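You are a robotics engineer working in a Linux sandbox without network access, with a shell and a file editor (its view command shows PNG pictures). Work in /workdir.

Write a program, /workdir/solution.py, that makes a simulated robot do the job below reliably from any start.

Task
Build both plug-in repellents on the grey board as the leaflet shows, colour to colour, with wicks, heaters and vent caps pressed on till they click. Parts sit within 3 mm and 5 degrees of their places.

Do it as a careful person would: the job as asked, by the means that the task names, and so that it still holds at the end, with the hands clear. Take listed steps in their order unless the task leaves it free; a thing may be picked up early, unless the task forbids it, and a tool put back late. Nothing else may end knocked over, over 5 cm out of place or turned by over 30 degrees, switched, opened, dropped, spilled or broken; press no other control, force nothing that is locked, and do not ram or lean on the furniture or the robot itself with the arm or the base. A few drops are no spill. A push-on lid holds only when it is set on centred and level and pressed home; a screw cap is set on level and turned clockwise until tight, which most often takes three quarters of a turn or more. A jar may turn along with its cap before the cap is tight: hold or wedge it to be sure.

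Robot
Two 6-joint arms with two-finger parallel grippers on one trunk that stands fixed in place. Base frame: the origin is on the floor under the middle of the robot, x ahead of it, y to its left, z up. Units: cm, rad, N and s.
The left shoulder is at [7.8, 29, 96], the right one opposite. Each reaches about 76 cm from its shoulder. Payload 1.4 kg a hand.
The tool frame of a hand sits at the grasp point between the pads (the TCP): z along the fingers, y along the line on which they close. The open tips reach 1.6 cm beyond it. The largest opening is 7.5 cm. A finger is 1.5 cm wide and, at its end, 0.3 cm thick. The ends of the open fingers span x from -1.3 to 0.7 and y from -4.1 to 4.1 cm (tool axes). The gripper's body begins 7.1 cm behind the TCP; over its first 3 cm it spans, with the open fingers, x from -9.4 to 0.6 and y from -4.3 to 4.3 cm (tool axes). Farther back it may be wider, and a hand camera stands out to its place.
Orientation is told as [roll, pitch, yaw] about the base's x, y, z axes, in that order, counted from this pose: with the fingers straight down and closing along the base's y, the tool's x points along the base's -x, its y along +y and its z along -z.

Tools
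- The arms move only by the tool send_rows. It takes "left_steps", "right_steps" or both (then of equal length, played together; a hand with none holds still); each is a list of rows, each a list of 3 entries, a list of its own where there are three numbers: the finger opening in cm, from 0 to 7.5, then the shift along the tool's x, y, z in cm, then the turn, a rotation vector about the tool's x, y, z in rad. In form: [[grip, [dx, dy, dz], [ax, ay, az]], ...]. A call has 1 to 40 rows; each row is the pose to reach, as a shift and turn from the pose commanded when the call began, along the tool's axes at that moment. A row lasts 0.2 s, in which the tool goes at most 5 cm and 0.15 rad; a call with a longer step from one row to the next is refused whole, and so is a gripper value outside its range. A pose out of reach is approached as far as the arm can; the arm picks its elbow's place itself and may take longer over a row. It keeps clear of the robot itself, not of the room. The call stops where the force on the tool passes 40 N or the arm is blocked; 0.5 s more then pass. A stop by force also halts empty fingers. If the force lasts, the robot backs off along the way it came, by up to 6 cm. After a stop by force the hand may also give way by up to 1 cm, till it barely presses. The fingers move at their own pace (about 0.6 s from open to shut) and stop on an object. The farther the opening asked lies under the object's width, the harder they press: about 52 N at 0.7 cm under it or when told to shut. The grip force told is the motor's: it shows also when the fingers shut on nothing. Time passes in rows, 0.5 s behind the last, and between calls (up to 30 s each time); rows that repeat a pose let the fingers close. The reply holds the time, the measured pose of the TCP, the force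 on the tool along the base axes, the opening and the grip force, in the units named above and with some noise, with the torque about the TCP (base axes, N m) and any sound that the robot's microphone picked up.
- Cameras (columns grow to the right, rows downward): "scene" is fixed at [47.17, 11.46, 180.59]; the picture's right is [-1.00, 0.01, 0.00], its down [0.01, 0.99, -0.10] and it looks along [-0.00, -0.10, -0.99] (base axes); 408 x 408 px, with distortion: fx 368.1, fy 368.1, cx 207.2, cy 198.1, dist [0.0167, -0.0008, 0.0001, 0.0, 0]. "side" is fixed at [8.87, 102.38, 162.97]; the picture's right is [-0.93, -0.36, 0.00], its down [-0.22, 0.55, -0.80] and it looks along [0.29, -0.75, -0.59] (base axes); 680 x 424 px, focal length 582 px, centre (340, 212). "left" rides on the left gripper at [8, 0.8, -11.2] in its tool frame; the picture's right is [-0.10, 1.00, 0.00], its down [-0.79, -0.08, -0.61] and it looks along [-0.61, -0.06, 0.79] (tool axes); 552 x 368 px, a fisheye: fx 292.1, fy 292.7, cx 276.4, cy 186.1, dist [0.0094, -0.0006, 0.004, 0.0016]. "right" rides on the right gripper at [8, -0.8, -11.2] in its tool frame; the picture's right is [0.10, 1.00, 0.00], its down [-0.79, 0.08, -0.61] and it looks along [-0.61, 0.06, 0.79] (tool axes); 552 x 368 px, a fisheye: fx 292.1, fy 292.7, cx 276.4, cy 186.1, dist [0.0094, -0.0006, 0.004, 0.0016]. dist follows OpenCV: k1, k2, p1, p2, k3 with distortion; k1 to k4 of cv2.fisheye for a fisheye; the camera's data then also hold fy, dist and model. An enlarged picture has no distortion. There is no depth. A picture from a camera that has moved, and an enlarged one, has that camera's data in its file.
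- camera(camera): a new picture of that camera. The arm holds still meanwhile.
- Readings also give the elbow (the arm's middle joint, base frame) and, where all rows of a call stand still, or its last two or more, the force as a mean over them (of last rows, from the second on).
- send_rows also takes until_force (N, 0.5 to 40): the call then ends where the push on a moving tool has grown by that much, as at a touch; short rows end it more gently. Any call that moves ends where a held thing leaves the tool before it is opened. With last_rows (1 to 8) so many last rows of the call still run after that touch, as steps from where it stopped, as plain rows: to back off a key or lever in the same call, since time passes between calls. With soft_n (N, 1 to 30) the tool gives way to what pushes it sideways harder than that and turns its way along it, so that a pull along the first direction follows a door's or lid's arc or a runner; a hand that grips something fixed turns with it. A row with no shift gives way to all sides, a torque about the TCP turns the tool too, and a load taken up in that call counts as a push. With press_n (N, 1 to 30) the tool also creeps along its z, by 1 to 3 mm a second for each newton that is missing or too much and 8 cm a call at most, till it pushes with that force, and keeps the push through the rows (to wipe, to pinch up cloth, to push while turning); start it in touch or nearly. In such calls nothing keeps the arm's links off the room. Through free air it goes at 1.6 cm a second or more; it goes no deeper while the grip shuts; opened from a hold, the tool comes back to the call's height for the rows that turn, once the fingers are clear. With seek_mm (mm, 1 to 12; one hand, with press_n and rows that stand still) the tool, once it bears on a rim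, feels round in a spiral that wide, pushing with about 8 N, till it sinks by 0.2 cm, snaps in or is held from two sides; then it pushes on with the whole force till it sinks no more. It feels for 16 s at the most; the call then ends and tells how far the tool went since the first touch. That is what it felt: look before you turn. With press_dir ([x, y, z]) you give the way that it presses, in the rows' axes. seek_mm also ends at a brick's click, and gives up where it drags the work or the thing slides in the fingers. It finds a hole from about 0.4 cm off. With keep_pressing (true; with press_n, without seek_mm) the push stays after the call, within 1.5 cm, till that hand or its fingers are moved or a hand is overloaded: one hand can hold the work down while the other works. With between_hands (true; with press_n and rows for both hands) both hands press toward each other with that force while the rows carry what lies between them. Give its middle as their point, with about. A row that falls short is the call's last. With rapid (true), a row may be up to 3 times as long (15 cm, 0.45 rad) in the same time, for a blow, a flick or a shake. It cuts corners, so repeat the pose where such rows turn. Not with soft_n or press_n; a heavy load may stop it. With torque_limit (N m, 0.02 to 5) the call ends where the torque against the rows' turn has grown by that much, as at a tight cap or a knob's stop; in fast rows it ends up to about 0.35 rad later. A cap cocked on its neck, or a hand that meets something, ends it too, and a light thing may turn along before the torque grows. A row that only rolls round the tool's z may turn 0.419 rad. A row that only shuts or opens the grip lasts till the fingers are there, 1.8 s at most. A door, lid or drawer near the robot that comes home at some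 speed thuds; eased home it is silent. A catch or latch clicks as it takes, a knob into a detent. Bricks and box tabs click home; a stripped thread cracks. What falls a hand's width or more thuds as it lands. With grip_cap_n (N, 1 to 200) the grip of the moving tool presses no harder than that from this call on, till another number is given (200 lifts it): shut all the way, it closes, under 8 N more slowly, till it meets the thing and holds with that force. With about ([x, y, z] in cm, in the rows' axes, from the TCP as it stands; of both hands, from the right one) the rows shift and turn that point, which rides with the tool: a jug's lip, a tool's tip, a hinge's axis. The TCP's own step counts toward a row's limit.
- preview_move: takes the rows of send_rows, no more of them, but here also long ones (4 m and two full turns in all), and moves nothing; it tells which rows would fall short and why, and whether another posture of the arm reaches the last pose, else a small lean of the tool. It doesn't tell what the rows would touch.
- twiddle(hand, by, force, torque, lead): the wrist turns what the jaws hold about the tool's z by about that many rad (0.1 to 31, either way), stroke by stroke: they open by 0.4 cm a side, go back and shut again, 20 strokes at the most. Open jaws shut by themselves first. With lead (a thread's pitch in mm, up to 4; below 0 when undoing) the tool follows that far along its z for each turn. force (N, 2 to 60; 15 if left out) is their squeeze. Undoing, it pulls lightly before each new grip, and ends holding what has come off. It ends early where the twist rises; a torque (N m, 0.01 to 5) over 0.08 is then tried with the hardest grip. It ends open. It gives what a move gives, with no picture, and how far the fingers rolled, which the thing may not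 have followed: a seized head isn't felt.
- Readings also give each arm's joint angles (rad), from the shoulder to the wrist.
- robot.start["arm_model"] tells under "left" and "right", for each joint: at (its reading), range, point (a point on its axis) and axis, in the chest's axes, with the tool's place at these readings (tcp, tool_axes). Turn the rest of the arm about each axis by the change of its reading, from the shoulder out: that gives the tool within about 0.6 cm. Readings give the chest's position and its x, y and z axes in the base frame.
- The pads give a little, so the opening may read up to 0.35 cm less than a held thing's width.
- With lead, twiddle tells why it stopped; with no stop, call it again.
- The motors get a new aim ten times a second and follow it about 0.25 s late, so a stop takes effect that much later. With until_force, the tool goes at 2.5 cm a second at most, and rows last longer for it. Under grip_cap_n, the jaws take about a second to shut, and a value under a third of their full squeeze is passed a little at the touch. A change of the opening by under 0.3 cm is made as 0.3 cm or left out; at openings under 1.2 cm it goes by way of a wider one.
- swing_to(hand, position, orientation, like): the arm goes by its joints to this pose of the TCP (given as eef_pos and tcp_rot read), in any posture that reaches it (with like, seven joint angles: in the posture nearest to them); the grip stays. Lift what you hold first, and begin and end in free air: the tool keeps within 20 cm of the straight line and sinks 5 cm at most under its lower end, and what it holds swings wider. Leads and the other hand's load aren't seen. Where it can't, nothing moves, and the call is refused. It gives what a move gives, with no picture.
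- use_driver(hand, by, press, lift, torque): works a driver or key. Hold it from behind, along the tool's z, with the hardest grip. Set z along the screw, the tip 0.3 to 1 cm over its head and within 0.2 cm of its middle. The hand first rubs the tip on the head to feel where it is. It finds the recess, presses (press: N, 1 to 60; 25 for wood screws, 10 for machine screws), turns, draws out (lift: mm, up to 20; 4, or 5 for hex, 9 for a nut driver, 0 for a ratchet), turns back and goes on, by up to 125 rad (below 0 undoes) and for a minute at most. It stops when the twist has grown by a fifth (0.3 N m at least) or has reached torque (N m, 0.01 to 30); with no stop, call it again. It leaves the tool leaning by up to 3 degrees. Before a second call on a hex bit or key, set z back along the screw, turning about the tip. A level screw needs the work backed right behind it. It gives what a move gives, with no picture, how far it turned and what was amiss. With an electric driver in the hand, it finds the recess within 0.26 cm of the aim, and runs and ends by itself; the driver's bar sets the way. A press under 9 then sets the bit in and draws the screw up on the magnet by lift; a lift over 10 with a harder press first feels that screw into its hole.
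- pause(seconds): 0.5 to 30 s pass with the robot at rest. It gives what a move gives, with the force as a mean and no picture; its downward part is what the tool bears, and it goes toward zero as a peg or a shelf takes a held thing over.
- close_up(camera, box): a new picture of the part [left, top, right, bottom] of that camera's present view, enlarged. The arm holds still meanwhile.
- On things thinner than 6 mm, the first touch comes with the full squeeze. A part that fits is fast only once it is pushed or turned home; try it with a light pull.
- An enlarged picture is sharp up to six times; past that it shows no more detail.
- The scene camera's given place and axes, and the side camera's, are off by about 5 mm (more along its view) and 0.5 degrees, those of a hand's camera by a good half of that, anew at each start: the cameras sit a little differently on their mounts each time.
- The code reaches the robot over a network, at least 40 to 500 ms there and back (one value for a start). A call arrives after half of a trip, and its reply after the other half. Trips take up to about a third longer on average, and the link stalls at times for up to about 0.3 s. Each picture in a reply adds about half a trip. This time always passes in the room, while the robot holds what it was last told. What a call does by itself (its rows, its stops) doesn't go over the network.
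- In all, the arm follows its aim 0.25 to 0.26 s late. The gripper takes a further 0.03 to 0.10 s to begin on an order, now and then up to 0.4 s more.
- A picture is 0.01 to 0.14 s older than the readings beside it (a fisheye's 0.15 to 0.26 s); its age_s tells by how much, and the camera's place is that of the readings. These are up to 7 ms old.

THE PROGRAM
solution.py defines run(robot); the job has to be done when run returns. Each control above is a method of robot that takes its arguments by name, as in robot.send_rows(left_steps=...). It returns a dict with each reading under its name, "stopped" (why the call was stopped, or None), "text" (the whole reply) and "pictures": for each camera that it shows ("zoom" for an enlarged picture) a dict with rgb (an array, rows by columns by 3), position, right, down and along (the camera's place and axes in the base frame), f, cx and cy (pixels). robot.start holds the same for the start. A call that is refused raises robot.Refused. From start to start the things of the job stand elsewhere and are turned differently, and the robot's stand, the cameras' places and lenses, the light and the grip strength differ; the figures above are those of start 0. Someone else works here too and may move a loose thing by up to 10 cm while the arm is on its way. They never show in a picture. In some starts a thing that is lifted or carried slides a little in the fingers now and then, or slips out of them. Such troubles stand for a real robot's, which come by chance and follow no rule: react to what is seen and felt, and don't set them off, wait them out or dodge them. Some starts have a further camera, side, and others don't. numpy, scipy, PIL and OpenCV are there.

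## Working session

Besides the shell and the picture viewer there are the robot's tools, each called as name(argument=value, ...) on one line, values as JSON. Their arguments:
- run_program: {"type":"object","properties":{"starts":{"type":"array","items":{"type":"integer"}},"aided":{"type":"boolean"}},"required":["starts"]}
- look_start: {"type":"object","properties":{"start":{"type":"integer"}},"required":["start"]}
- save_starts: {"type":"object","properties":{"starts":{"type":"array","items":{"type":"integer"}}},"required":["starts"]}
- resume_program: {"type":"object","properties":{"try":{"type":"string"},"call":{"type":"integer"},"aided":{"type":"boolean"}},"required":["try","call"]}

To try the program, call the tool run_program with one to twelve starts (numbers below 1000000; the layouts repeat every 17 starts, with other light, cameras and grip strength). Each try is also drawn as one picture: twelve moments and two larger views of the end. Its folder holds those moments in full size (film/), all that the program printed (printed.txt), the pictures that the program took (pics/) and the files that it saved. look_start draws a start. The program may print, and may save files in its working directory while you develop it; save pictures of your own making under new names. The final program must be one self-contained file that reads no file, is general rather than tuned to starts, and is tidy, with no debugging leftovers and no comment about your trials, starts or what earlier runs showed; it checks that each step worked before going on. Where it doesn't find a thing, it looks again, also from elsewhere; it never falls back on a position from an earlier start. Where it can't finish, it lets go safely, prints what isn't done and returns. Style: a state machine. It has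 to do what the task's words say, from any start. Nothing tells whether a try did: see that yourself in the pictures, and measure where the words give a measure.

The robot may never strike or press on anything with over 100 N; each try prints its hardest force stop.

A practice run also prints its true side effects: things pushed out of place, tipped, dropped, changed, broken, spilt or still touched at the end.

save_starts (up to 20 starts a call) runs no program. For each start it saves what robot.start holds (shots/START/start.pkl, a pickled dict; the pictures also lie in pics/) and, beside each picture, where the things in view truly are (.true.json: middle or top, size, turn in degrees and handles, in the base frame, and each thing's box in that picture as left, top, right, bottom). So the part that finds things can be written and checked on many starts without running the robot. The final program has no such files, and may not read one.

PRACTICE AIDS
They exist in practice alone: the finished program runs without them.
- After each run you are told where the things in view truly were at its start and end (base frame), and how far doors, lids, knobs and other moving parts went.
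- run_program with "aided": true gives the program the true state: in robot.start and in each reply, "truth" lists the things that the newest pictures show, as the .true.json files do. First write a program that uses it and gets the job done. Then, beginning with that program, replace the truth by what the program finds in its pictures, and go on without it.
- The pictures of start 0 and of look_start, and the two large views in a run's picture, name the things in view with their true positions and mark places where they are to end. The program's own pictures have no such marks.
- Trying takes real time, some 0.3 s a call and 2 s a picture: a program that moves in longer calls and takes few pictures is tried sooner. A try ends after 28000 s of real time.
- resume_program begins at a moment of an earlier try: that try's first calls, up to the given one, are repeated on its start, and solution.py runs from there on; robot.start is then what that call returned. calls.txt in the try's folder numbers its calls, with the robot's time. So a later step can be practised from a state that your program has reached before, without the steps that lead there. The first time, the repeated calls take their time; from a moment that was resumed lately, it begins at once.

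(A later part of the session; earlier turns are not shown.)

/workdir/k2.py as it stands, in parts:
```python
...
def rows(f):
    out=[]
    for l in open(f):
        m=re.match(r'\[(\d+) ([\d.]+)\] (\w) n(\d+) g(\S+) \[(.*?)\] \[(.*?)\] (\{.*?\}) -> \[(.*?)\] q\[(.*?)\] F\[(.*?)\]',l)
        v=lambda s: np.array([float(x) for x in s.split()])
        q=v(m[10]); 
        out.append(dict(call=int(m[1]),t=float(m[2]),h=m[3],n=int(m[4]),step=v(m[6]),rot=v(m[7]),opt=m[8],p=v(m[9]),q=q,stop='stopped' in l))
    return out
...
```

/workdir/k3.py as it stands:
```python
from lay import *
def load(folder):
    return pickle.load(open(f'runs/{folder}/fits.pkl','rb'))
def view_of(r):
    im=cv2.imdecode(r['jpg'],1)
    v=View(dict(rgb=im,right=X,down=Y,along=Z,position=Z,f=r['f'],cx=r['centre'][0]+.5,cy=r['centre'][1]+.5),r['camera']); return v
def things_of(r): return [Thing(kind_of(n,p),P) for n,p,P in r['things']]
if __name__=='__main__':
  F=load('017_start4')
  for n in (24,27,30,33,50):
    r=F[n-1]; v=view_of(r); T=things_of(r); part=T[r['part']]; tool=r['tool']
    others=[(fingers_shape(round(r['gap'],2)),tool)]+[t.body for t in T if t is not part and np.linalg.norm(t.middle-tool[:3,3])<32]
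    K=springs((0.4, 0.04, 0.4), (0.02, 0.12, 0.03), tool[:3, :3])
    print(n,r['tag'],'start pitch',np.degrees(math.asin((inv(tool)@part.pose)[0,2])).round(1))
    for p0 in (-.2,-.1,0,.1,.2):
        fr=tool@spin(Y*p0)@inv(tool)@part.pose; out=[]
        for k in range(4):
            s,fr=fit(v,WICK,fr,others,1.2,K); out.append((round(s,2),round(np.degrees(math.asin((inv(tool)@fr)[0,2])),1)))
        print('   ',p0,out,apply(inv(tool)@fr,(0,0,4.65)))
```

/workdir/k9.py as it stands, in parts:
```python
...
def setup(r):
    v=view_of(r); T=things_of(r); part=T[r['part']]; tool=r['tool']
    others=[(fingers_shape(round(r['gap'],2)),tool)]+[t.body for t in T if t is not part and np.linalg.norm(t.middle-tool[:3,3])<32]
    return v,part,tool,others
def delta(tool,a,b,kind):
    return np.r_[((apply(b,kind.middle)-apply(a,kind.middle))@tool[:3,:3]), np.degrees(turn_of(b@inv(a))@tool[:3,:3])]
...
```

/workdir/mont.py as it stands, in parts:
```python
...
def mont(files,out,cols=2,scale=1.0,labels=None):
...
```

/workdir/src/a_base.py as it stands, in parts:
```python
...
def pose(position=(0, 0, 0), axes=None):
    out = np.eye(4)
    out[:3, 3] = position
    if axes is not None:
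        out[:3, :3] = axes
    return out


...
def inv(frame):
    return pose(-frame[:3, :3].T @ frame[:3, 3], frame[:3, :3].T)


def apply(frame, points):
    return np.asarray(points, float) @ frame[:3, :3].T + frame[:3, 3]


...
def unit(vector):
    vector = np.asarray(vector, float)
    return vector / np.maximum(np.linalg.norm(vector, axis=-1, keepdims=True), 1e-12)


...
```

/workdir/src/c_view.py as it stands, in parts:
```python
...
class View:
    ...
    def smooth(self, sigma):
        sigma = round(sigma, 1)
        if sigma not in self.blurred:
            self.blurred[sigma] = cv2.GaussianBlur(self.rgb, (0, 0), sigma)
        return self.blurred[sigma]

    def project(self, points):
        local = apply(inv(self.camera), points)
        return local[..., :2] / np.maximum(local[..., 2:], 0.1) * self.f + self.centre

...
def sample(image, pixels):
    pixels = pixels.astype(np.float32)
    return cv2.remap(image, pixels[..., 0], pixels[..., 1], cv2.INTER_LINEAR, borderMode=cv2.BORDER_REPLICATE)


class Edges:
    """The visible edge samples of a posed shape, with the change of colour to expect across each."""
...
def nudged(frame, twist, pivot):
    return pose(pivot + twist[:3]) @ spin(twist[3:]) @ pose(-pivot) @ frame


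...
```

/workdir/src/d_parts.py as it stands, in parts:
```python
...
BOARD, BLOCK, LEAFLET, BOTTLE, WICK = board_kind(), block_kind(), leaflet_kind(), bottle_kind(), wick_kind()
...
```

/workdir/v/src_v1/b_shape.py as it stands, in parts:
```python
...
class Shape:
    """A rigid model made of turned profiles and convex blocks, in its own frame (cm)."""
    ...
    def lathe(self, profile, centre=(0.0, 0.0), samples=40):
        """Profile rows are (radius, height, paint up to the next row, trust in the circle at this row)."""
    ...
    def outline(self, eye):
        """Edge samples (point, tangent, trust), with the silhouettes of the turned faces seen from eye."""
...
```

View /tmp/m.png

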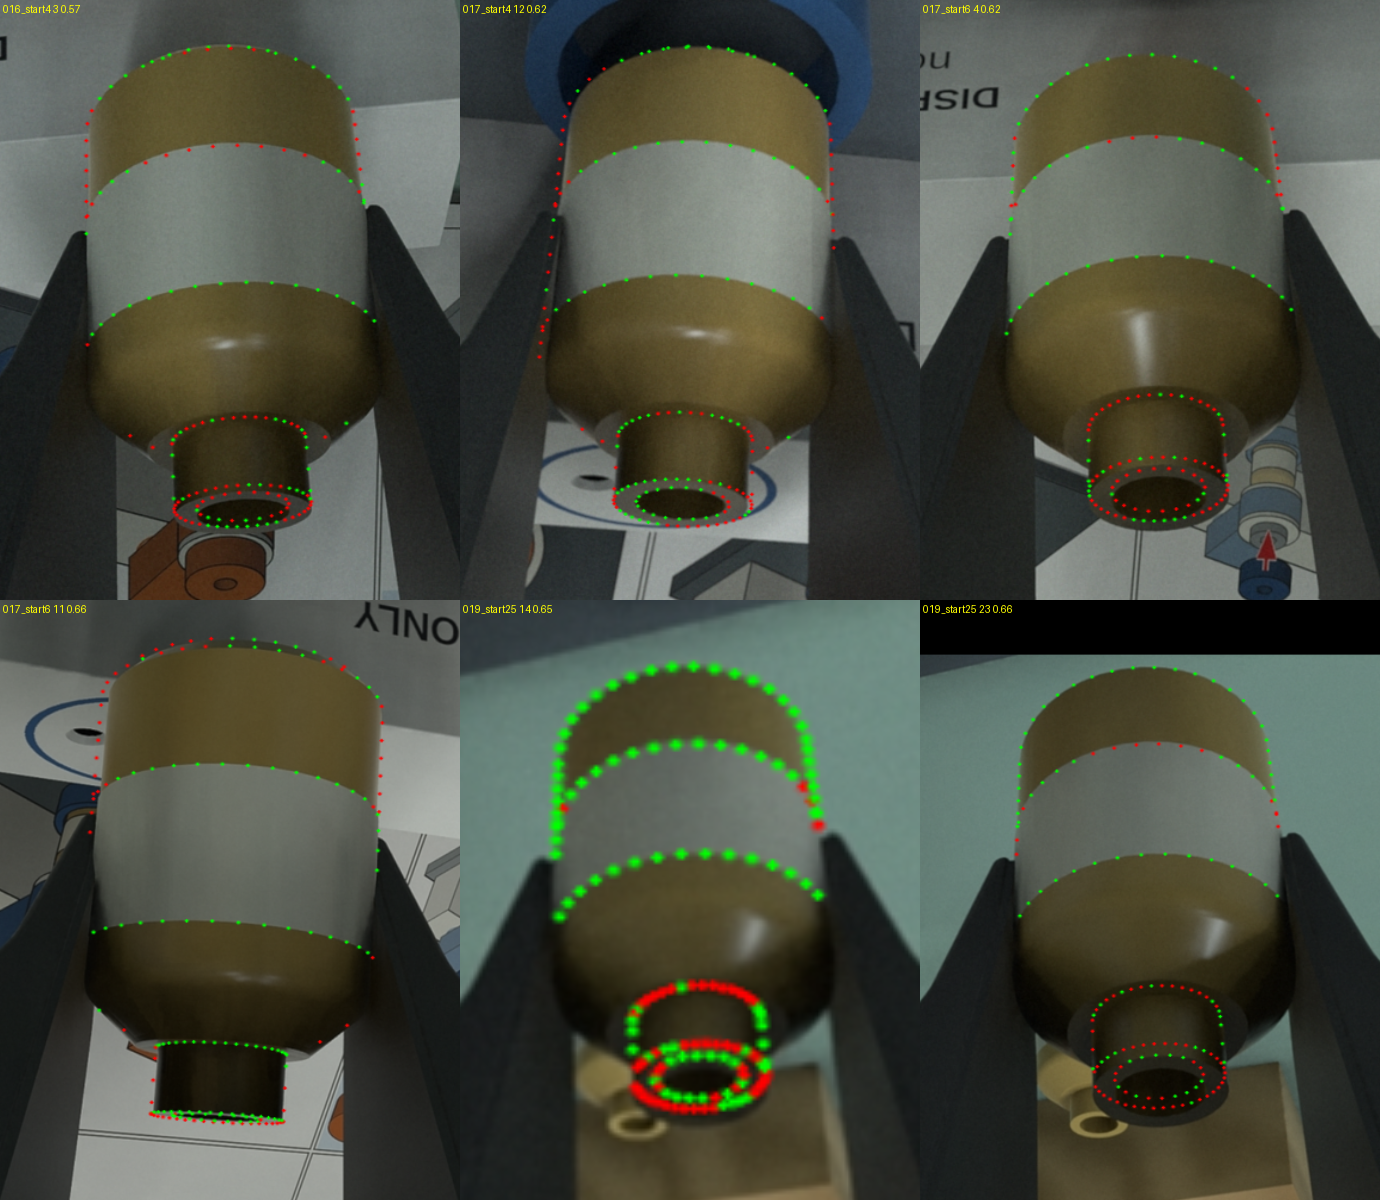

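```bash
cd /workdir && cat k8.py; python3 - <<'EOF'
import json,glob
for s in (0,1,25,8,4):
    for f in glob.glob(f'/workdir/shots/{s}/pics/*scene*.true.json')+glob.glob(f'/workdir/shots/{s}/*scene*.true.json'):
        d=json.load(open(f)); 
        for t in (d if isinstance(d,list) else d.get('things',d)):
            if 'bottle' in str(t): print(s,t)
EOF
```

```text
from k3 import *
from scipy.optimize import least_squares
from scipy.sparse import lil_matrix
names='rb zb R l0 l1 RL zs rs1 zs1 rs2 zs2 zn rn H rh'.split()
p0=np.array([1.6,0.2,1.8,1.62,3.42,1.8,3.8,1.715,4.04,1.05,4.5,4.6,0.795,5.4,0.535])
def shape_of(p):
    rb,zb,R,l0,l1,RL,zs,rs1,zs1,rs2,zs2,zn,rn,H,rh=p
    return Shape().lathe([(0,0,'amber',0),(rb,0,'amber',1),(R,zb,'amber',1),(R,l0,'white',0),(RL,l0,'white',1),(RL,l1,'amber',1),(R,l1,'amber',0),(R,zs,'amber',0),(rs1,zs1,'amber',0),
        (rs2,zs2,'amber',0),(rn,zn,'amber',1),(rn,H,'amber',1),(rh,H,'hole',1),(rh,4.0,'hole',0),(0,4.0,'hole',0)])
data=[]
for folder in ('017_start4','017_start6','019_start17','019_start25'):
    F=load(folder)
    for r,nx in zip(F,F[1:]+[None]):
        if r['tag']!='bottle' or r['f']<560: continue
        if nx is not None and nx['tag']=='bottle' and np.allclose(nx['camera'],r['camera']) and nx['f']==r['f']: continue
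        if folder=='019_start25' and r['n']>40: continue
        T=things_of(r); m=apply(r['frame'],BOTTLE.middle); part=min([t for t in T if t.kind is BOTTLE],key=lambda t:np.linalg.norm(t.middle-m))
        others=[(fingers_shape(round(r['gap'],2)),r['tool'])]+[t.body for t in T if t is not part and np.linalg.norm(t.middle-r['tool'][:3,3])<32]
        data.append([view_of(r),r['frame'],others,folder,r['n']])
print(len(data))
def strongest(view,e,reach):
    offs=np.arange(-reach-1,reach+1.1,.5); along=e.across[:,None,::-1]*[1,-1]; sp=e.pixels[:,None]+offs[:,None]*e.across[:,None]
    im=np.log(view.smooth(0.9)+8); prof=sum(sample(im,sp+k*along) for k in (-2,0,2))/3
    sl=np.linalg.norm(prof[:,2:]-prof[:,:-2],axis=-1); b=(sl[:,1:-1]*np.exp(-.5*(offs[2:-2]/reach)**2)).argmax(1)+1; i=np.arange(len(b))
    l,m,r=sl[i,b-1],sl[i,b],sl[i,b+1]; ok=(m>=l)&(m>=r)&(m>0.03)
    return offs[b+1]+.5*np.clip(.5*(l-r)/np.minimum(l-2*m+r,-1e-9),-1,1),ok
p=p0.copy()
for reach in (9,7,5,3,3,2):
    sh=shape_of(p); obs=[]
    for d in data:
        v,fr,oth=d[:3]; e=Edges(v,sh,fr,oth); o,ok=strongest(v,e,reach)
        obs.append((e.index[ok],(e.pixels+o[:,None]*e.across)[ok],e.across[ok]))
    def res(q,i,s):
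        v,fr=data[i][:2]; fr=nudged(fr,q,apply(fr,BOTTLE.middle)); rows=s.outline(apply(inv(fr),v.camera[:3,3])); idx,t,a=obs[i]
        if len(rows)!=N[i]: return np.zeros(len(idx))+np.nan
        return ((v.project(apply(fr,rows[idx,:3]))-t)*a).sum(1)
    N=[len(sh.outline(apply(inv(d[1]),d[0].camera[:3,3]))) for d in data]
    shs=[shape_of(p+1e-4*np.eye(len(p))[k]) for k in range(len(p))]
    n=len(p)+6*len(data); Hs=np.zeros((n,n)); g=np.zeros(n); allr=[]
    for i in range(len(data)):
        r0=res(np.zeros(6),i,sh); Jm=np.zeros((len(r0),n))
        for k in range(len(p)): Jm[:,k]=np.nan_to_num((res(np.zeros(6),i,shs[k])-r0)/1e-4)
        for k in range(6): Jm[:,len(p)+6*i+k]=(res(1e-4*np.eye(6)[k],i,sh)-r0)/1e-4
        w=1/(1+(r0/(0.4*reach))**2)**2; Hs+=Jm.T*w@Jm; g+=Jm.T@(w*r0); allr.append(r0)
    pr=np.r_[np.full(len(p),1/0.1**2),np.tile([1,1,1,100,100,100],len(data))]; pr[names.index('H')]=1e9
    g[:len(p)]+=pr[:len(p)]*(p-p0)
    dx=-np.linalg.solve(Hs+np.diag(pr),g); p=p+dx[:len(p)]
    for i,d in enumerate(data): d[1]=nudged(d[1],dx[len(p)+6*i:][:6],apply(d[1],BOTTLE.middle))
    print(reach,np.median(np.abs(np.concatenate(allr))).round(2),dict(zip(names,p.round(3).tolist())))
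sh=shape_of(p); sel=[d for d in data if d[0].f>900][::3][:6]
mont([draw(d[0],[(sh,d[1])],d[2]) for d in sel],'/tmp/m.png',3,0.8,[f'{d[3]} {d[4]}' for d in sel])
pickle.dump((p,[(d[1],d[3],d[4]) for d in data]),open('/tmp/bot.pkl','wb'))
0 {'name': 'refill bottle', 'centre': [43.9, 37.7, 76.7], 'size': [3.6, 3.6, 5.4], 'yaw': -81.0, 'tilt': 0, 'foot_top_z': [74.0, 79.4], 'box': [211, 327, 225, 344]}
0 {'name': 'refill bottle', 'centre': [65.3, -25.0, 76.7], 'size': [3.6, 3.6, 5.4], 'yaw': -135.0, 'tilt': 0, 'foot_top_z': [74.0, 79.4], 'box': [135, 106, 150, 122]}
1 {'name': 'refill bottle', 'centre': [43.3, 54.4, 76.7], 'size': [3.6, 3.6, 5.4], 'yaw': 77.0, 'tilt': 0, 'foot_top_z': [74.0, 79.4], 'box': [42, 202, 58, 218]}
1 {'name': 'refill bottle', 'centre': [37.0, 19.3, 76.7], 'size': [3.6, 3.6, 5.4], 'yaw': -115.0, 'tilt': 0, 'foot_top_z': [74.0, 79.4], 'box': [169, 218, 183, 233]}
25 {'name': 'refill bottle', 'centre': [61.7, 20.9, 76.7], 'size': [3.6, 3.6, 5.4], 'yaw': 22.0, 'tilt': 0, 'foot_top_z': [74.0, 79.4], 'box': [155, 249, 171, 269]}
25 {'name': 'refill bottle', 'centre': [46.9, -27.1, 76.7], 'size': [3.6, 3.6, 5.4], 'yaw': 153.0, 'tilt': 0, 'foot_top_z': [74.0, 79.4], 'box': [299, 137, 315, 156]}
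8 {'name': 'refill bottle', 'centre': [61.7, 20.9, 76.7], 'size': [3.6, 3.6, 5.4], 'yaw': 22.0, 'tilt': 0, 'foot_top_z': [74.0, 79.4], 'box': [162, 213, 177, 229]}
8 {'name': 'refill bottle', 'centre': [47.0, -27.1, 76.7], 'size': [3.6, 3.6, 5.4], 'yaw': 153.0, 'tilt': 0, 'foot_top_z': [74.0, 79.4], 'box': [317, 128, 332, 145]}
4 {'name': 'refill bottle', 'centre': [61.3, 33.7, 76.7], 'size': [3.6, 3.6, 5.4], 'yaw': -62.0, 'tilt': 0, 'foot_top_z': [74.0, 79.4], 'box': [142, 114, 157, 132]}
4 {'name': 'refill bottle', 'centre': [59.8, -15.0, 76.7], 'size': [3.6, 3.6, 5.4], 'yaw': 81.0, 'tilt': 0, 'foot_top_z': [74.0, 79.4], 'box': [320, 132, 337, 149]}
```

```bash
cd /workdir && cat > k12.py <<'EOF'
from k9 import *
C=pickle.load(open('v/held.pkl','rb'))
ims=[]
for fo,r in C:
    if (fo,r['n']) not in [('019_start25',23),('017_start6',4)]: continue
    v,part,tool,others=setup(r); print(v.size,v.f,v.centre, inv(tool)@v.camera)
    ims.append((255*(v.rgb/v.rgb.max())**0.55).astype(np.uint8))
mont(ims,'/tmp/m.png',2,1.5)
EOF
python3 k12.py; python3 -c "
import json;print(json.load(open('/workdir/runs/019_start25/pics/'+sorted(f for f in __import__('os').listdir('/workdir/runs/019_start25/pics') if f.startswith('042') and f.endswith('json'))[0])))"; ls runs/019_start25/pics | head -30
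```

```text
[552 552] 954.1 [300.4 322.8] [[ -0.097  -0.786  -0.611   7.893]
 [  0.995  -0.078  -0.057   0.853]
 [ -0.003  -0.614   0.79  -11.093]
 [  0.      0.      0.      1.   ]]
[552 552] 1010.2 [284.5 298.3] [[ -0.098  -0.787  -0.61    8.002]
 [  0.995  -0.076  -0.062   0.5  ]
 [  0.003  -0.613   0.79  -11.076]
 [  0.      0.      0.      1.   ]]
000_left.json
000_left.png
000_right.json
000_right.png
000_scene.json
000_scene.png
000_side.json
000_side.png
004_scene.json
004_scene.png
005_zoom.json
005_zoom.png
007_zoom.json
007_zoom.png
008_zoom.json
008_zoom.png
009_zoom.json
009_zoom.png
010_zoom.json
010_zoom.png
011_zoom.json
011_zoom.png
013_zoom.json
013_zoom.png
014_zoom.json
014_zoom.png
015_zoom.json
015_zoom.png
016_zoom.json
016_zoom.pngTraceback (most recent call last):
  File "<string>", line 2, in <module>
    import json;print(json.load(open('/workdir/runs/019_start25/pics/'+sorted(f for f in __import__('os').listdir('/workdir/runs/019_start25/pics') if f.startswith('042') and f.endswith('json'))[0])))
                                                                       ~~~~~~~~~~~~~~~~~~~~~~~~~~~~~~~~~~~~~~~~~~~~~~~~~~~~~~~~~~~~~~~~~~~~~~~~~~~~~~~~~~~~~~~~~~~~~~~~~~~~~~~~~~~~~~~~~~~~~~~~~~~^^^
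IndexError: list index out of range
```

View /tmp/m.png

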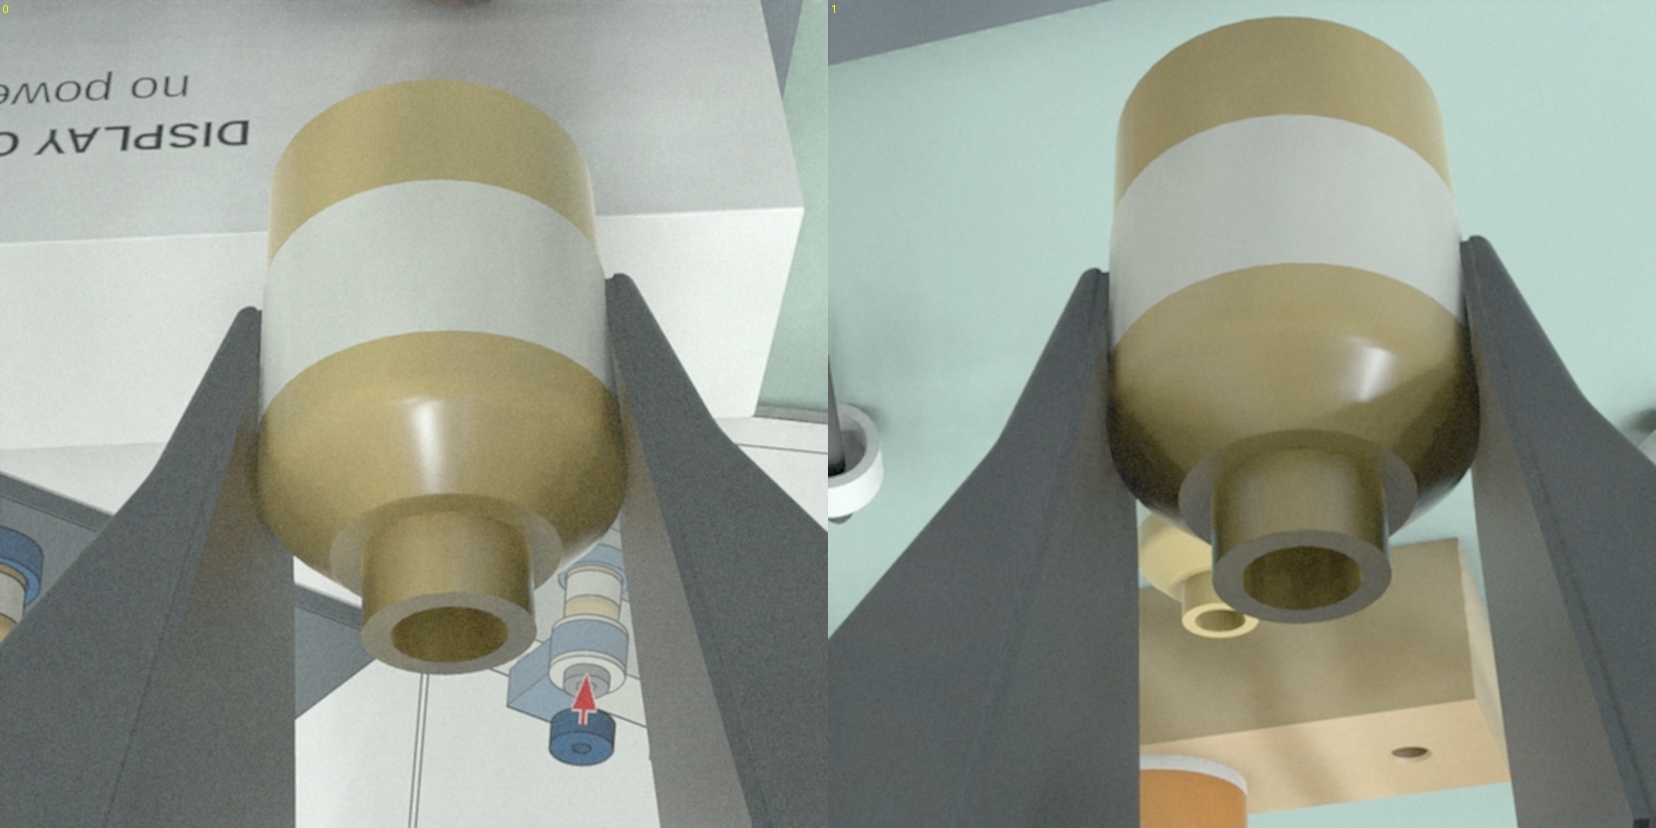

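```bash
cd /workdir && cat > k13.py <<'EOF'
from k9 import *
from scipy.optimize import least_squares
C=pickle.load(open('v/held.pkl','rb'))
PTS={('019_start25',23):(828,dict(bot=[(1283,17),(1180,48),(1390,52)],l0=[(1290,114),(1116,203),(1453,208)],l1=[(1301,263),(1112,350),(1467,340)],ann=[(1297,431),(1179,498),(1418,497)],nb=[(1298,448)],mo=[(1301,530),(1301,623),(1212,578),(1392,575)],mi=[(1301,546),(1301,610),(1242,578),(1361,576)])),
 ('017_start6',4):(0,dict(bot=[(437,80),(320,120),(545,115)],l0=[(440,180),(268,268),(599,262)],l1=[(445,331),(261,420),(620,410)],ann=[(445,494),(329,560),(563,555)],nb=[(446,511)],mo=[(448,592),(448,675),(361,634),(537,630)],mi=[(450,606),(450,662),(391,634),(508,631)]))}
G=dict(bot=(1.8,0.2),l0=(1.8,1.62),l1=(1.8,3.42),ann=(1.08,4.6),nb=(0.795,4.6),mo=(0.795,5.4),mi=(0.535,5.4))
a=np.linspace(0,2*np.pi,720)
for fo,r in C:
    if (fo,r['n']) not in PTS: continue
    v,part,tool,others=setup(r); x0,P=PTS[fo,r['n']]
    def res(q):
        fr=nudged(part.pose,q,part.middle); out=[]
        for k,pts in P.items():
            R,z=G[k]; ring=v.project(apply(fr,np.c_[R*np.cos(a),R*np.sin(a),0*a+z])); c=ring.mean(0)
            for p in pts:
                p=(np.array(p)-[x0,0]+.5)/1.5-.5; i=np.linalg.norm(ring-p,axis=1).argmin(); t=unit(ring[(i+1)%720]-ring[i-1]); n=np.array([t[1],-t[0]]); n*=np.sign(n@(ring[i]-c)); out.append((p-ring[i])@n)
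        return np.r_[out,0.1*q[3:]@part.pose[:3,2]]
    s=least_squares(res,np.zeros(6),diff_step=None,x_scale=[1,1,1,.1,.1,.1]); fr=nudged(part.pose,s.x,part.middle)
    print(fo,delta(tool,part.pose,fr,BOTTLE)); i=0
    for k,pts in P.items(): print('  ',k,s.fun[i:i+len(pts)].round(1)); i+=len(pts)
EOF
python3 k13.py
```

```text
017_start6 [-0.099 -0.008  0.033  0.287 -0.467 -0.373]
   bot [ 1.7 -2.8 -0.7]
   l0 [ 3.1  0.5 -1. ]
   l1 [ 1.3 -0.9 -1.2]
   ann [-0.7 -0.4  0.3]
   nb [-0.]
   mo [-1.   0.1 -0.7 -1. ]
   mi [-0.4 -0.1 -1.1 -0.9]
019_start25 [-0.141 -0.035  0.505  2.348 -2.064  4.599]
   bot [ 1.8 -2.4 -1.1]
   l0 [ 4.2 -0.6 -0.6]
   l1 [ 2.3 -0.8 -3. ]
   ann [-1.  -1.6  0.6]
   nb [0.8]
   mo [-1.1  0.2 -1.1 -1.1]
   mi [-0.6  1.  -1.  -1.9]
```

```bash
cd /workdir && cat runs/019_start25/pics/000_left.json; echo; for f in $(ls runs/019_start25/pics/*zoom.json | sed -n '12,22p'); do echo $f; cat $f | tr -d '\n '; echo; done; grep -n close_up runs/019_start25/calls.txt | sed -n '10,22p' | cut -c1-200
```

```text
{"position": [16.69, 48.5, 108.81], "right": [0.0923, 0.9957, 0.0065], "down": [0.7876, -0.077, 0.6113], "along": [0.6092, -0.0514, -0.7914], "f": 292.1, "cx": 276.4, "cy": 186.1, "fy": 292.7, "dist": [0.0094, -0.0006, 0.004, 0.0016], "model": "fisheye", "age_s": 0.201}
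runs/019_start25/pics/021_zoom.json
{"position":[34.58,-29.46,87.73],"right":[-0.2488,0.9673,-0.0504],"down":[0.2955,0.1254,0.9471],"along":[0.9224,0.2207,-0.317],"f":859.2,"cx":293.8,"cy":287.7,"age_s":0.202}
runs/019_start25/pics/022_zoom.json
{"position":[34.57,-29.46,87.73],"right":[-0.2488,0.9672,-0.0504],"down":[0.2956,0.1254,0.9471],"along":[0.9223,0.2207,-0.3171],"f":749.7,"cx":287.0,"cy":572.5,"age_s":0.214}
runs/019_start25/pics/030_zoom.json
{"position":[35.76,3.74,90.12],"right":[-0.7231,0.6885,-0.056],"down":[0.1668,0.2527,0.953],"along":[0.6704,0.6798,-0.2976],"f":266.2,"cx":405.8,"cy":280.4,"age_s":0.216}
runs/019_start25/pics/032_zoom.json
{"position":[36.08,3.74,85.43],"right":[-0.7236,0.689,-0.0422],"down":[0.1839,0.2514,0.9503],"along":[0.6652,0.6798,-0.3086],"f":284.4,"cx":370.9,"cy":280.2,"age_s":0.214}
runs/019_start25/pics/035_zoom.json
{"position":[24.41,-28.88,84.81],"right":[-0.9592,0.2784,-0.0502],"down":[-0.0081,0.1498,0.9887],"along":[0.2828,0.9487,-0.1414],"f":925.5,"cx":259.7,"cy":285.1,"age_s":0.197}
runs/019_start25/pics/045_zoom.json
{"position":[26.44,-4.81,91.02],"right":[0.9643,0.262,0.0383],"down":[0.1138,-0.5412,0.8332],"along":[0.2391,-0.799,-0.5517],"f":858.0,"cx":257.0,"cy":292.9,"age_s":0.219}
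runs/019_start25/pics/046_zoom.json
{"position":[26.44,-4.81,91.02],"right":[0.9643,0.262,0.0383],"down":[0.1139,-0.5413,0.8331],"along":[0.239,-0.799,-0.5518],"f":794.0,"cx":301.1,"cy":593.0,"age_s":0.222}
runs/019_start25/pics/054_zoom.json
{"position":[35.96,8.84,94.14],"right":[-0.437,0.8981,0.0497],"down":[0.5403,0.2179,0.8127],"along":[0.7191,0.382,-0.5804],"f":306.5,"cx":445.6,"cy":320.6,"age_s":0.207}
runs/019_start25/pics/055_zoom.json
{"position":[35.97,8.84,94.14],"right":[-0.437,0.8981,0.0495],"down":[0.5401,0.218,0.8129],"along":[0.7192,0.3821,-0.5803],"f":1010.2,"cx":285.0,"cy":298.8,"age_s":0.221}
runs/019_start25/pics/058_zoom.json
{"position":[35.26,7.87,89.65],"right":[-0.4382,0.8976,0.0481],"down":[0.5424,0.2213,0.8105],"along":[0.7169,0.3812,-0.5839],"f":249.5,"cx":435.8,"cy":281.5,"age_s":0.226}
runs/019_start25/pics/060_zoom.json
{"position":[34.47,7.29,89.08],"right":[-0.4414,0.8959,0.0509],"down":[0.5001,0.1985,0.8429],"along":[0.7451,0.3975,-0.5355],"f":251.4,"cx":435.5,"cy":282.6,"age_s":0.232}
13:13 26.9 s close_up
14:14 27.6 s close_up
16:16 35.2 s close_up
17:17 35.8 s close_up
23:23 47.5 s close_up
25:25 50.6 s close_up
27:27 58.2 s close_up
34:34 81.5 s close_up
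35:35 82.1 s close_up
41:41 94.5 s close_up
42:42 97.6 s close_up
44:44 102.1 s close_up
46:46 106.2 s close_up
```

```bash
cd /workdir && cat > k14.py <<'EOF'
from k9 import *
from scipy.optimize import least_squares
C=pickle.load(open('v/held.pkl','rb'))
C=[(fo,r) for fo,r in C if r['tag']=='bottle' and r['f']>800]
names='zb R l0 l1 RL ra zn rn rh H'.split()
p=np.array([0.2,1.8,1.6,3.41,1.8,1.08,4.6,0.795,0.535,5.4])
def shape_of(p):
    zb,R,l0,l1,RL,ra,zn,rn,rh,H=p
    return Shape().lathe([(0,0,'amber',0),(1.6,0,'amber',0),(R,zb,'amber',1),(R,l0,'white',0),(RL,l0,'white',1),(RL,l1,'amber',1),(R,l1,'amber',0),(R,3.8,'amber',0),(1.715,4.04,'amber',0),
        (ra,zn,'grey',1),(rn,zn,'amber',1),(rn,H,'grey',1),(rh,H,'hole',1),(rh,4.0,'hole',0),(0,4.0,'hole',0)])
def strongest(view,e,reach):
    offs=np.arange(-reach-1,reach+1.1,.5); along=e.across[:,None,::-1]*[1,-1]; sp=e.pixels[:,None]+offs[:,None]*e.across[:,None]
    im=np.log(view.smooth(1.0)+8); prof=sum(sample(im,sp+k*along) for k in (-2,0,2))/3
    sl=np.linalg.norm(prof[:,2:]-prof[:,:-2],axis=-1); b=(sl[:,1:-1]*np.exp(-.5*(offs[2:-2]/reach)**2)).argmax(1)+1; i=np.arange(len(b))
    l,m,r=sl[i,b-1],sl[i,b],sl[i,b+1]; ok=(m>=l)&(m>=r)&(m>0.03)
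    return offs[b+1]+.5*np.clip(.5*(l-r)/np.minimum(l-2*m+r,-1e-9),-1,1),ok
data=[]
for fo,r in C:
    v,part,tool,others=setup(r); fr=part.pose
    if (fo,r['n'])==('019_start25',23): fr=nudged(fr,np.r_[tool[:3,:3]@[-0.14,-0.03,0.5],tool[:3,:3]@[0,-0.035,0]],part.middle)
    if (fo,r['n'])==('019_start25',10): fr=nudged(fr,np.r_[tool[:3,:3]@[0.29,0,0.26],tool[:3,:3]@[0,-0.153,0]],part.middle)
    data.append([v,fr,others,fo,r['n'],part.pose,tool])
for it,reach in enumerate((8,7,6,5,5,4,3,3,2,2)):
    sh=shape_of(p); shs=[shape_of(p+1e-4*np.eye(len(p))[k]) for k in range(len(p))]
    n=len(p)+6*len(data); Hs=np.zeros((n,n)); g=np.zeros(n); allr=[]
    for i,d in enumerate(data):
        v,fr,oth=d[:3]; e=Edges(v,sh,fr,oth); o,ok=strongest(v,e,reach); idx,t,a=e.index[ok],(e.pixels+o[:,None]*e.across)[ok],e.across[ok]
        N=len(sh.outline(apply(inv(fr),v.camera[:3,3])))
        def res(q,s):
            f=nudged(fr,q,apply(fr,BOTTLE.middle)); rows=s.outline(apply(inv(f),v.camera[:3,3]))
            if len(rows)!=N: return np.zeros(len(idx))+np.nan
            return ((v.project(apply(f,rows[idx,:3]))-t)*a).sum(1)
        r0=res(np.zeros(6),sh); Jm=np.zeros((len(r0),n))
        for k in range(len(p)): Jm[:,k]=np.nan_to_num((res(np.zeros(6),shs[k])-r0)/1e-4)
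        for k in range(6): Jm[:,len(p)+6*i+k]=(res(1e-4*np.eye(6)[k],sh)-r0)/1e-4
        w=1/(1+(r0/(0.6*reach))**2)**2; Hs+=Jm.T*w@Jm; g+=Jm.T@(w*r0); allr.append(r0)
    pr=np.r_[np.full(len(p),1/0.3**2),np.tile([1,1,1,100,100,100],len(data))]; pr[names.index('H')]=1e9
    dx=-np.linalg.solve(Hs+np.diag(pr),g); p=p+dx[:len(p)]
    for i,d in enumerate(data): d[1]=nudged(d[1],dx[len(p)+6*i:][:6],apply(d[1],BOTTLE.middle))
    print(reach,np.median(np.abs(np.concatenate(allr))).round(2),dict(zip(names,p.round(3).tolist())))
for d,r0 in zip(data,allr): print(d[3],d[4],len(r0),np.median(np.abs(r0)).round(2),delta(d[6],d[5],d[1],BOTTLE))
sh=shape_of(p); ims=[]
for d in data:
    if (d[3],d[4]) in [('019_start25',23),('017_start6',4),('017_start6',11),('017_start4',12)]:
        v=d[0]; im=cv2.resize((255*(v.rgb/v.rgb.max())**0.55).astype(np.uint8),None,fx=1.5,fy=1.5,interpolation=cv2.INTER_CUBIC); e=Edges(v,sh,d[1],d[2])
        for q in e.pixels: cv2.circle(im,tuple((((q+.5)*1.5-.5)*16).astype(int)),20,(255,0,0),-1,cv2.LINE_AA,4)
        ims.append(im[:720,180:700])
mont(ims,'/tmp/m.png',4,0.9)
EOF
python3 k14.py
```

```text
8 2.46 {'zb': 0.241, 'R': 1.754, 'l0': 1.634, 'l1': 3.418, 'RL': 1.778, 'ra': 1.07, 'zn': 4.61, 'rn': 0.781, 'rh': 0.531, 'H': 5.4}
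7 1.21 {'zb': 0.302, 'R': 1.727, 'l0': 1.656, 'l1': 3.425, 'RL': 1.749, 'ra': 1.063, 'zn': 4.621, 'rn': 0.768, 'rh': 0.517, 'H': 5.4}
6 0.9 {'zb': 0.274, 'R': 1.733, 'l0': 1.631, 'l1': 3.417, 'RL': 1.752, 'ra': 1.066, 'zn': 4.618, 'rn': 0.767, 'rh': 0.51, 'H': 5.4}
5 0.66 {'zb': 0.251, 'R': 1.734, 'l0': 1.622, 'l1': 3.419, 'RL': 1.752, 'ra': 1.061, 'zn': 4.616, 'rn': 0.766, 'rh': 0.506, 'H': 5.4}
5 0.57 {'zb': 0.234, 'R': 1.735, 'l0': 1.617, 'l1': 3.419, 'RL': 1.754, 'ra': 1.058, 'zn': 4.613, 'rn': 0.765, 'rh': 0.504, 'H': 5.4}
4 0.47 {'zb': 0.15, 'R': 1.76, 'l0': 1.562, 'l1': 3.393, 'RL': 1.779, 'ra': 1.071, 'zn': 4.601, 'rn': 0.775, 'rh': 0.51, 'H': 5.4}
3 0.39 {'zb': 0.093, 'R': 1.778, 'l0': 1.526, 'l1': 3.377, 'RL': 1.799, 'ra': 1.079, 'zn': 4.593, 'rn': 0.781, 'rh': 0.514, 'H': 5.4}
3 0.36 {'zb': 0.045, 'R': 1.792, 'l0': 1.493, 'l1': 3.36, 'RL': 1.814, 'ra': 1.087, 'zn': 4.585, 'rn': 0.787, 'rh': 0.518, 'H': 5.4}
2 0.24 {'zb': 0.022, 'R': 1.8, 'l0': 1.475, 'l1': 3.351, 'RL': 1.821, 'ra': 1.091, 'zn': 4.582, 'rn': 0.791, 'rh': 0.52, 'H': 5.4}
2 0.23 {'zb': 0.015, 'R': 1.802, 'l0': 1.47, 'l1': 3.349, 'RL': 1.822, 'ra': 1.092, 'zn': 4.581, 'rn': 0.792, 'rh': 0.521, 'H': 5.4}
016_start4 3 55 0.23 [-0.383 -0.027  0.3    0.051 -1.35   0.014]
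016_start6 4 110 0.17 [-0.285 -0.022  0.221  0.123 -0.741 -0.027]
017_start4 3 130 0.18 [-0.347 -0.022  0.22   0.274 -0.702 -0.175]
017_start4 5 139 0.17 [-0.12  -0.001 -0.023 -0.191 -1.066 -0.038]
017_start4 10 85 0.45 [-0.368  0.135  0.351  0.39  -0.112 -0.122]
017_start4 12 78 0.21 [-0.379  0.14   0.374  0.347  0.02  -0.122]
017_start4 14 82 0.42 [-0.329  0.098  0.311  0.995  0.133 -0.46 ]
017_start4 16 88 0.4 [-0.375  0.133  0.341  0.439 -0.478 -0.185]
017_start4 18 100 0.21 [-0.392  0.161  0.359 -0.042 -0.587  0.059]
017_start6 4 111 0.18 [-0.264 -0.021  0.204  0.232 -0.594 -0.064]
017_start6 6 132 0.19 [-0.056 -0.009 -0.133  0.289 -1.392 -0.148]
017_start6 11 127 0.24 [-0.385  0.001  0.415  0.033  0.179  0.   ]
017_start6 13 123 0.42 [-0.314 -0.002  0.301  0.32  -0.034 -0.297]
017_start6 15 119 0.4 [-0.289  0.004  0.277  0.231  0.188 -0.184]
019_start25 10 138 0.17 [-0.028  0.012  0.568 -0.255 -9.202  0.2  ]
019_start25 23 104 0.29 [-0.296 -0.003  0.655 -0.219 -2.498 -0.071]
```

View /tmp/m.png

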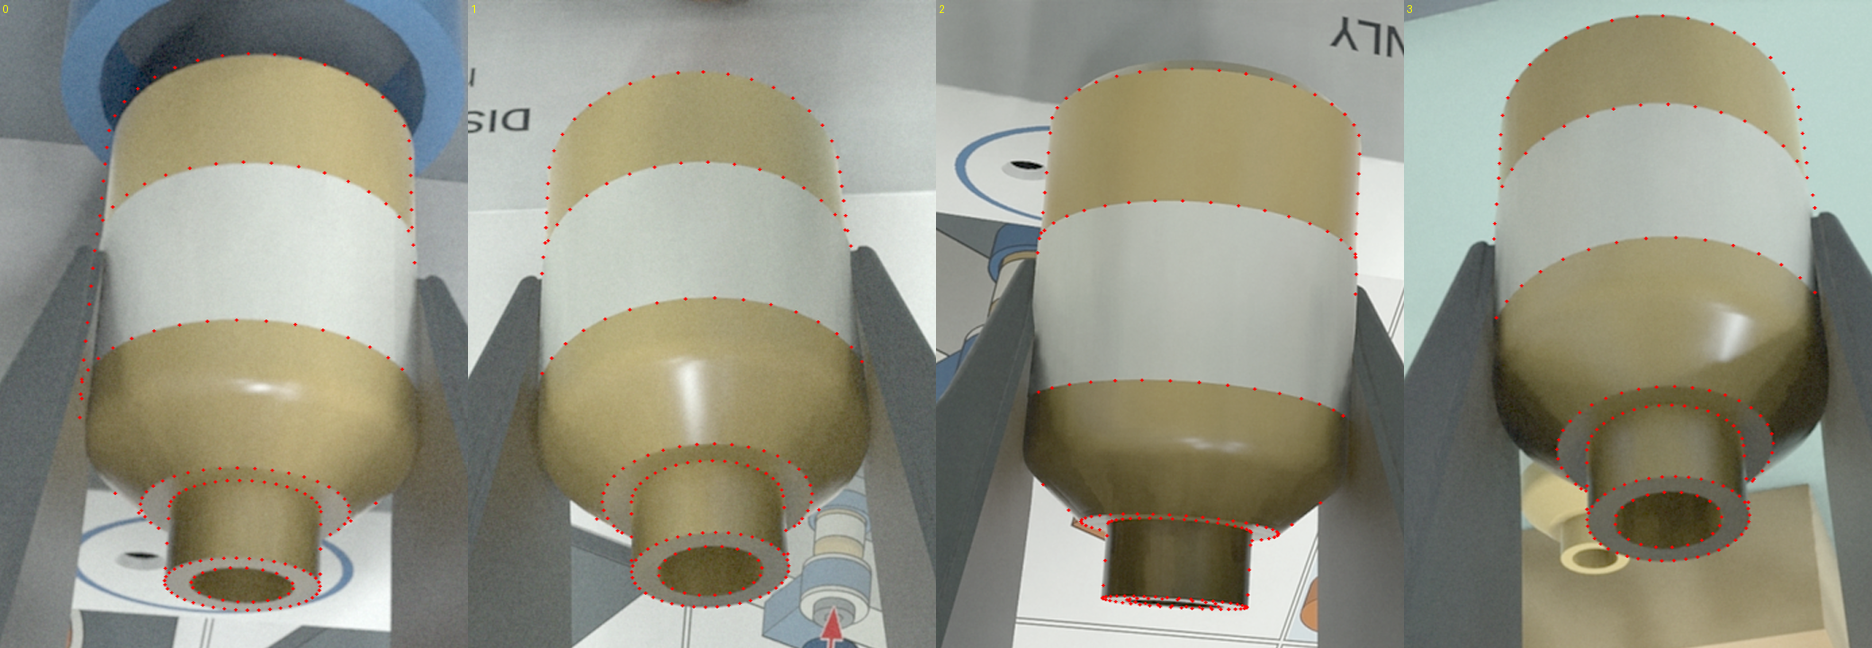

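```bash
cd /workdir && grep -h -E "choose \(|gripped" runs/01[6-9]*/notes.txt | sed -E 's/\[[0-9]+ [0-9]+s ?[0-9]*\] //' | awk '/choose/{k=$2; w=$(NF-1)} /gripped/{print k,w,$2,$3}' | sort | uniq -c; grep -h -E "seated|support" runs/01[79]*/notes.txt | head -70
```

```text
      1 ('bottle', 3.6, 3.33 25.8
      1 ('bottle', 3.6, 3.35 27.9
      1 ('bottle', 3.6, 3.36 27.1
      2 ('bottle', 3.6, 3.38 26.2
      1 ('bottle', 3.6, 3.38 26.6
      1 ('bottle', 3.6, 3.38 28.6
      1 ('bottle', 3.6, 3.4 28.9
      1 ('bottle', 3.6, 3.42 29.3
      1 ('bottle', 3.6, 3.42 29.4
      1 ('cap', 4.2, 4.02 30.3
      1 ('cap', 4.2, 4.03 28.1
      1 ('cap', 4.2, 4.08 31.3
      1 ('cap', 4.2, 4.1 30.6
      1 ('cap', 4.2, 4.12 28.1
      1 ('cap', 4.2, 4.12 29.1
      1 ('heater', 3.48, 3.54 30.1
      1 ('heater', 3.48, 3.54 30.4
      1 ('heater', 3.48, 3.54 30.8
      1 ('heater', 3.48, 3.54 30.9
      1 ('heater', 3.48, 3.54 31.2
      1 ('heater', 3.48, 3.55 28.0
      1 ('heater', 3.48, 3.55 29.0
      1 ('heater', 3.48, 3.56 29.3
      1 ('heater', 5.0, 4.84 30.4
      1 ('wick', 2.3, 2.19 30.0
      1 ('wick', 2.3, 2.2 30.2
      1 ('wick', 2.3, 2.21 26.6
      1 ('wick', 2.3, 2.21 27.2
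      1 ('wick', 2.3, 2.21 28.8
      1 ('wick', 2.3, 2.21 30.3
      1 ('wick', 2.3, 2.21 30.5
      1 ('wick', 2.3, 2.23 26.5
[34 49s] seated 0.71 [ 0.02 -0.11  0.09] [ 0.   -0.05  0.  ] 0.11
[68 90s] seated 0.64 [-0.12 -0.1   0.06] [0.12 0.05 0.  ] 0.16
[80 111s] support 0.63 [ 0.1 -0.   0. ]
[85 115s] support 0.68 [-0.01  0.02  0.  ]
[89 118s] support 0.73 [-0.   -0.01  0.  ]
[92 120s] support 0.72 [-0.01 -0.01  0.  ]
[98 128s] seated 0.79 [-0.09  0.13  0.41] [ 2.3  -3.33 -0.  ] 0.35
[111 147s] seated 0.8 [0.1  0.12 0.51] [ 0.42 -5.28  0.  ] 0.58
[114 151s] seated 0.86 [0.05 0.15 0.67] [ 0.86 -5.79 -0.  ] 0.62
[128 171s] seated 0.87 [0.11 0.19 0.72] [-0.49 -5.68  0.  ] 0.55
[131 175s] seated 0.79 [0.24 0.24 0.74] [-1.22 -5.81 -0.  ] 0.55
[143 192s] seated 0.78 [ 0.16 -0.    0.04] [ 0.36 -0.44 -0.  ] 0.22
[154 220s] support 0.56 [0.12 0.04 0.  ]
[158 224s] support 0.61 [ 0.03  0.01 -0.  ]
[161 226s] support 0.61 [-0.03 -0.01 -0.  ]
[167 237s] seated 0.84 [0.06 0.19 0.64] [3.98 4.05 0.  ] 0.5
[181 257s] seated 0.83 [0.12 0.07 0.6 ] [5.27 2.35 0.  ] 0.59
[184 261s] seated 0.86 [0.17 0.07 0.68] [ 5.36  2.26 -0.  ] 0.56
[197 279s] seated 0.86 [-0.05 -0.11 -0.  ] [-0.17  0.1  -0.  ] 0.12
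[226 310s] seated 0.92 [0.05 0.   0.05] [ 2.43  0.21 -0.24] 0.18
[238 324s] seated 0.94 [ 0.   -0.01  0.08] [-0.06  0.08 -0.16] 0.02
[262 359s] seated 0.85 [0.   0.02 0.02] [ 2.16 -0.38  0.23] 0.13
[274 374s] seated 0.91 [ 0.08 -0.07 -0.1 ] [-0.35 -0.1   0.76] 0.14
[303 403s] seated 0.77 [ 0.03 -0.04 -0.01] [-0.22  0.57 -0.  ] 0.05
[314 416s] seated 0.78 [0.05 0.02 0.05] [-0.19  0.38  0.  ] 0.05
[356 471s] seated 0.79 [-0.16 -0.05  0.12] [-0.16  0.57  0.  ] 0.16
[367 484s] seated 0.8 [0.01 0.03 0.06] [-0.06  0.47 -0.  ] 0.04
[36 50s] seated 0.71 [ 0.   -0.13  0.03] [-0.08 -0.02 -0.  ] 0.14
[62 84s] seated 0.49 [ 0.14  0.   -0.09] [-0.18  0.99 -0.  ] 0.14
[84 121s] support 0.59 [-0.07 -0.02 -0.  ]
[88 124s] support 0.54 [-0.03 -0.03  0.  ]
[95 143s] seated 0.87 [-0.04  0.03  0.19] [-0.11 -0.01  0.  ] 0.06
[107 158s] seated 0.87 [-0.05  0.02 -0.  ] [0.01 0.06 0.  ] 0.06
[117 174s] support 0.58 [0.04 0.01 0.  ]
[122 178s] support 0.53 [ 0.02  0.   -0.  ]
[126 181s] support 0.62 [ 0.    0.01 -0.  ]
[132 191s] seated 0.86 [-0.2   0.13  0.71] [-0.99  5.73 -0.  ] 0.48
[146 211s] seated 0.87 [0.01 0.11 0.15] [0.16 0.03 0.  ] 0.11
[149 215s] seated 0.85 [0.04 0.04 0.1 ] [-0.07 -0.2  -0.  ] 0.08
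[161 232s] seated 0.87 [-0.01  0.07 -0.  ] [-0.14 -0.02 -0.  ] 0.08
[181 256s] seated 0.91 [-0.02 -0.02  0.01] [ 2.09  0.55 -0.89] 0.18
[193 270s] seated 0.9 [-0.03  0.01  0.05] [-0.2   0.1  -1.15] 0.12
[221 298s] seated 0.86 [-0.03 -0.02  0.04] [ 2.13  1.31 -0.54] 0.18
[233 312s] seated 0.85 [-0.   -0.01  0.07] [-0.32  0.08 -0.34] 0.04
[270 346s] seated 0.72 [-0.12  0.08  0.16] [ 0.22  0.35 -0.  ] 0.14
[282 360s] seated 0.78 [-0.02  0.01 -0.01] [0.01 0.45 0.  ] 0.03
[314 391s] seated 0.79 [0.06 0.09 0.31] [-0.25  0.09  0.  ] 0.11
[325 403s] seated 0.8 [0.01 0.01 0.08] [-0.35  0.21 -0.  ] 0.02
[31 47s 155] seated [ 0.04  0.07 -0.01] [ 0.23 -0.1  -0.  ] 0.09
[57 80s 273] seated [ 0.35  0.3  -0.15] [2.33 4.42 0.  ] 0.47
[68 112s 379] support 0.18 [-0.02 -0.11  0.  ]
[71 114s 393] support 0.65 [ 0.07 -0.17  0.  ]
[75 120s 415] seated [-0.12 -0.15  0.05] [-0.05 -0.73  0.  ] 0.2
[77 122s 422] seated [-0.02 -0.14 -0.  ] [ 0.01 -0.23 -0.  ] 0.14
[85 134s 473] seated [ 0.   -0.18 -0.07] [ 0.06 -0.15 -0.  ] 0.18
[107 172s 626] support 0.62 [-0.05  0.   -0.  ]
[110 173s 638] support 0.6 [-0.05  0.02 -0.  ]
[113 175s 649] support 0.6 [-0.02 -0.   -0.  ]
[117 181s 674] seated [ 0.   -0.24  0.62] [ 4.7  -2.76  0.  ] 0.48
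[119 185s 684] seated [ 0.1  -0.22  0.71] [ 5.6  -2.56 -0.  ] 0.52
[128 200s 744] seated [-0.08 -0.08 -0.01] [ 0.16 -0.   -0.  ] 0.12
[175 281s 1047] seated [ 0.05 -0.03 -0.07] [ 3.06 -0.39  0.24] 0.24
[182 292s 1092] seated [ 0.02 -0.05 -0.06] [ 0.45 -0.15 -0.2 ] 0.09
[212 349s 1288] seated [-0.01 -0.01  0.  ] [2.39 0.29 0.61] 0.19
[218 358s 1321] seated [-0.03 -0.01  0.02] [-0.09 -0.07  0.11] 0.05
[236 378s 1394] seated [-0.05 -0.01  0.12] [-0.08  0.14  0.  ] 0.06
[243 389s 1443] seated [-0.04 -0.02 -0.01] [-0.19  0.13  0.  ] 0.04
[259 410s 1525] seated [ 0.01 -0.03  0.14] [-0.01 -0.06 -0.  ] 0.03
[266 420s 1577] seated [-0.01 -0.04  0.01] [-0.04 -0.17  0.  ] 0.04
[51 114s 436] seated [0. 0. 0.] [0. 0. 0.] 0.0
```

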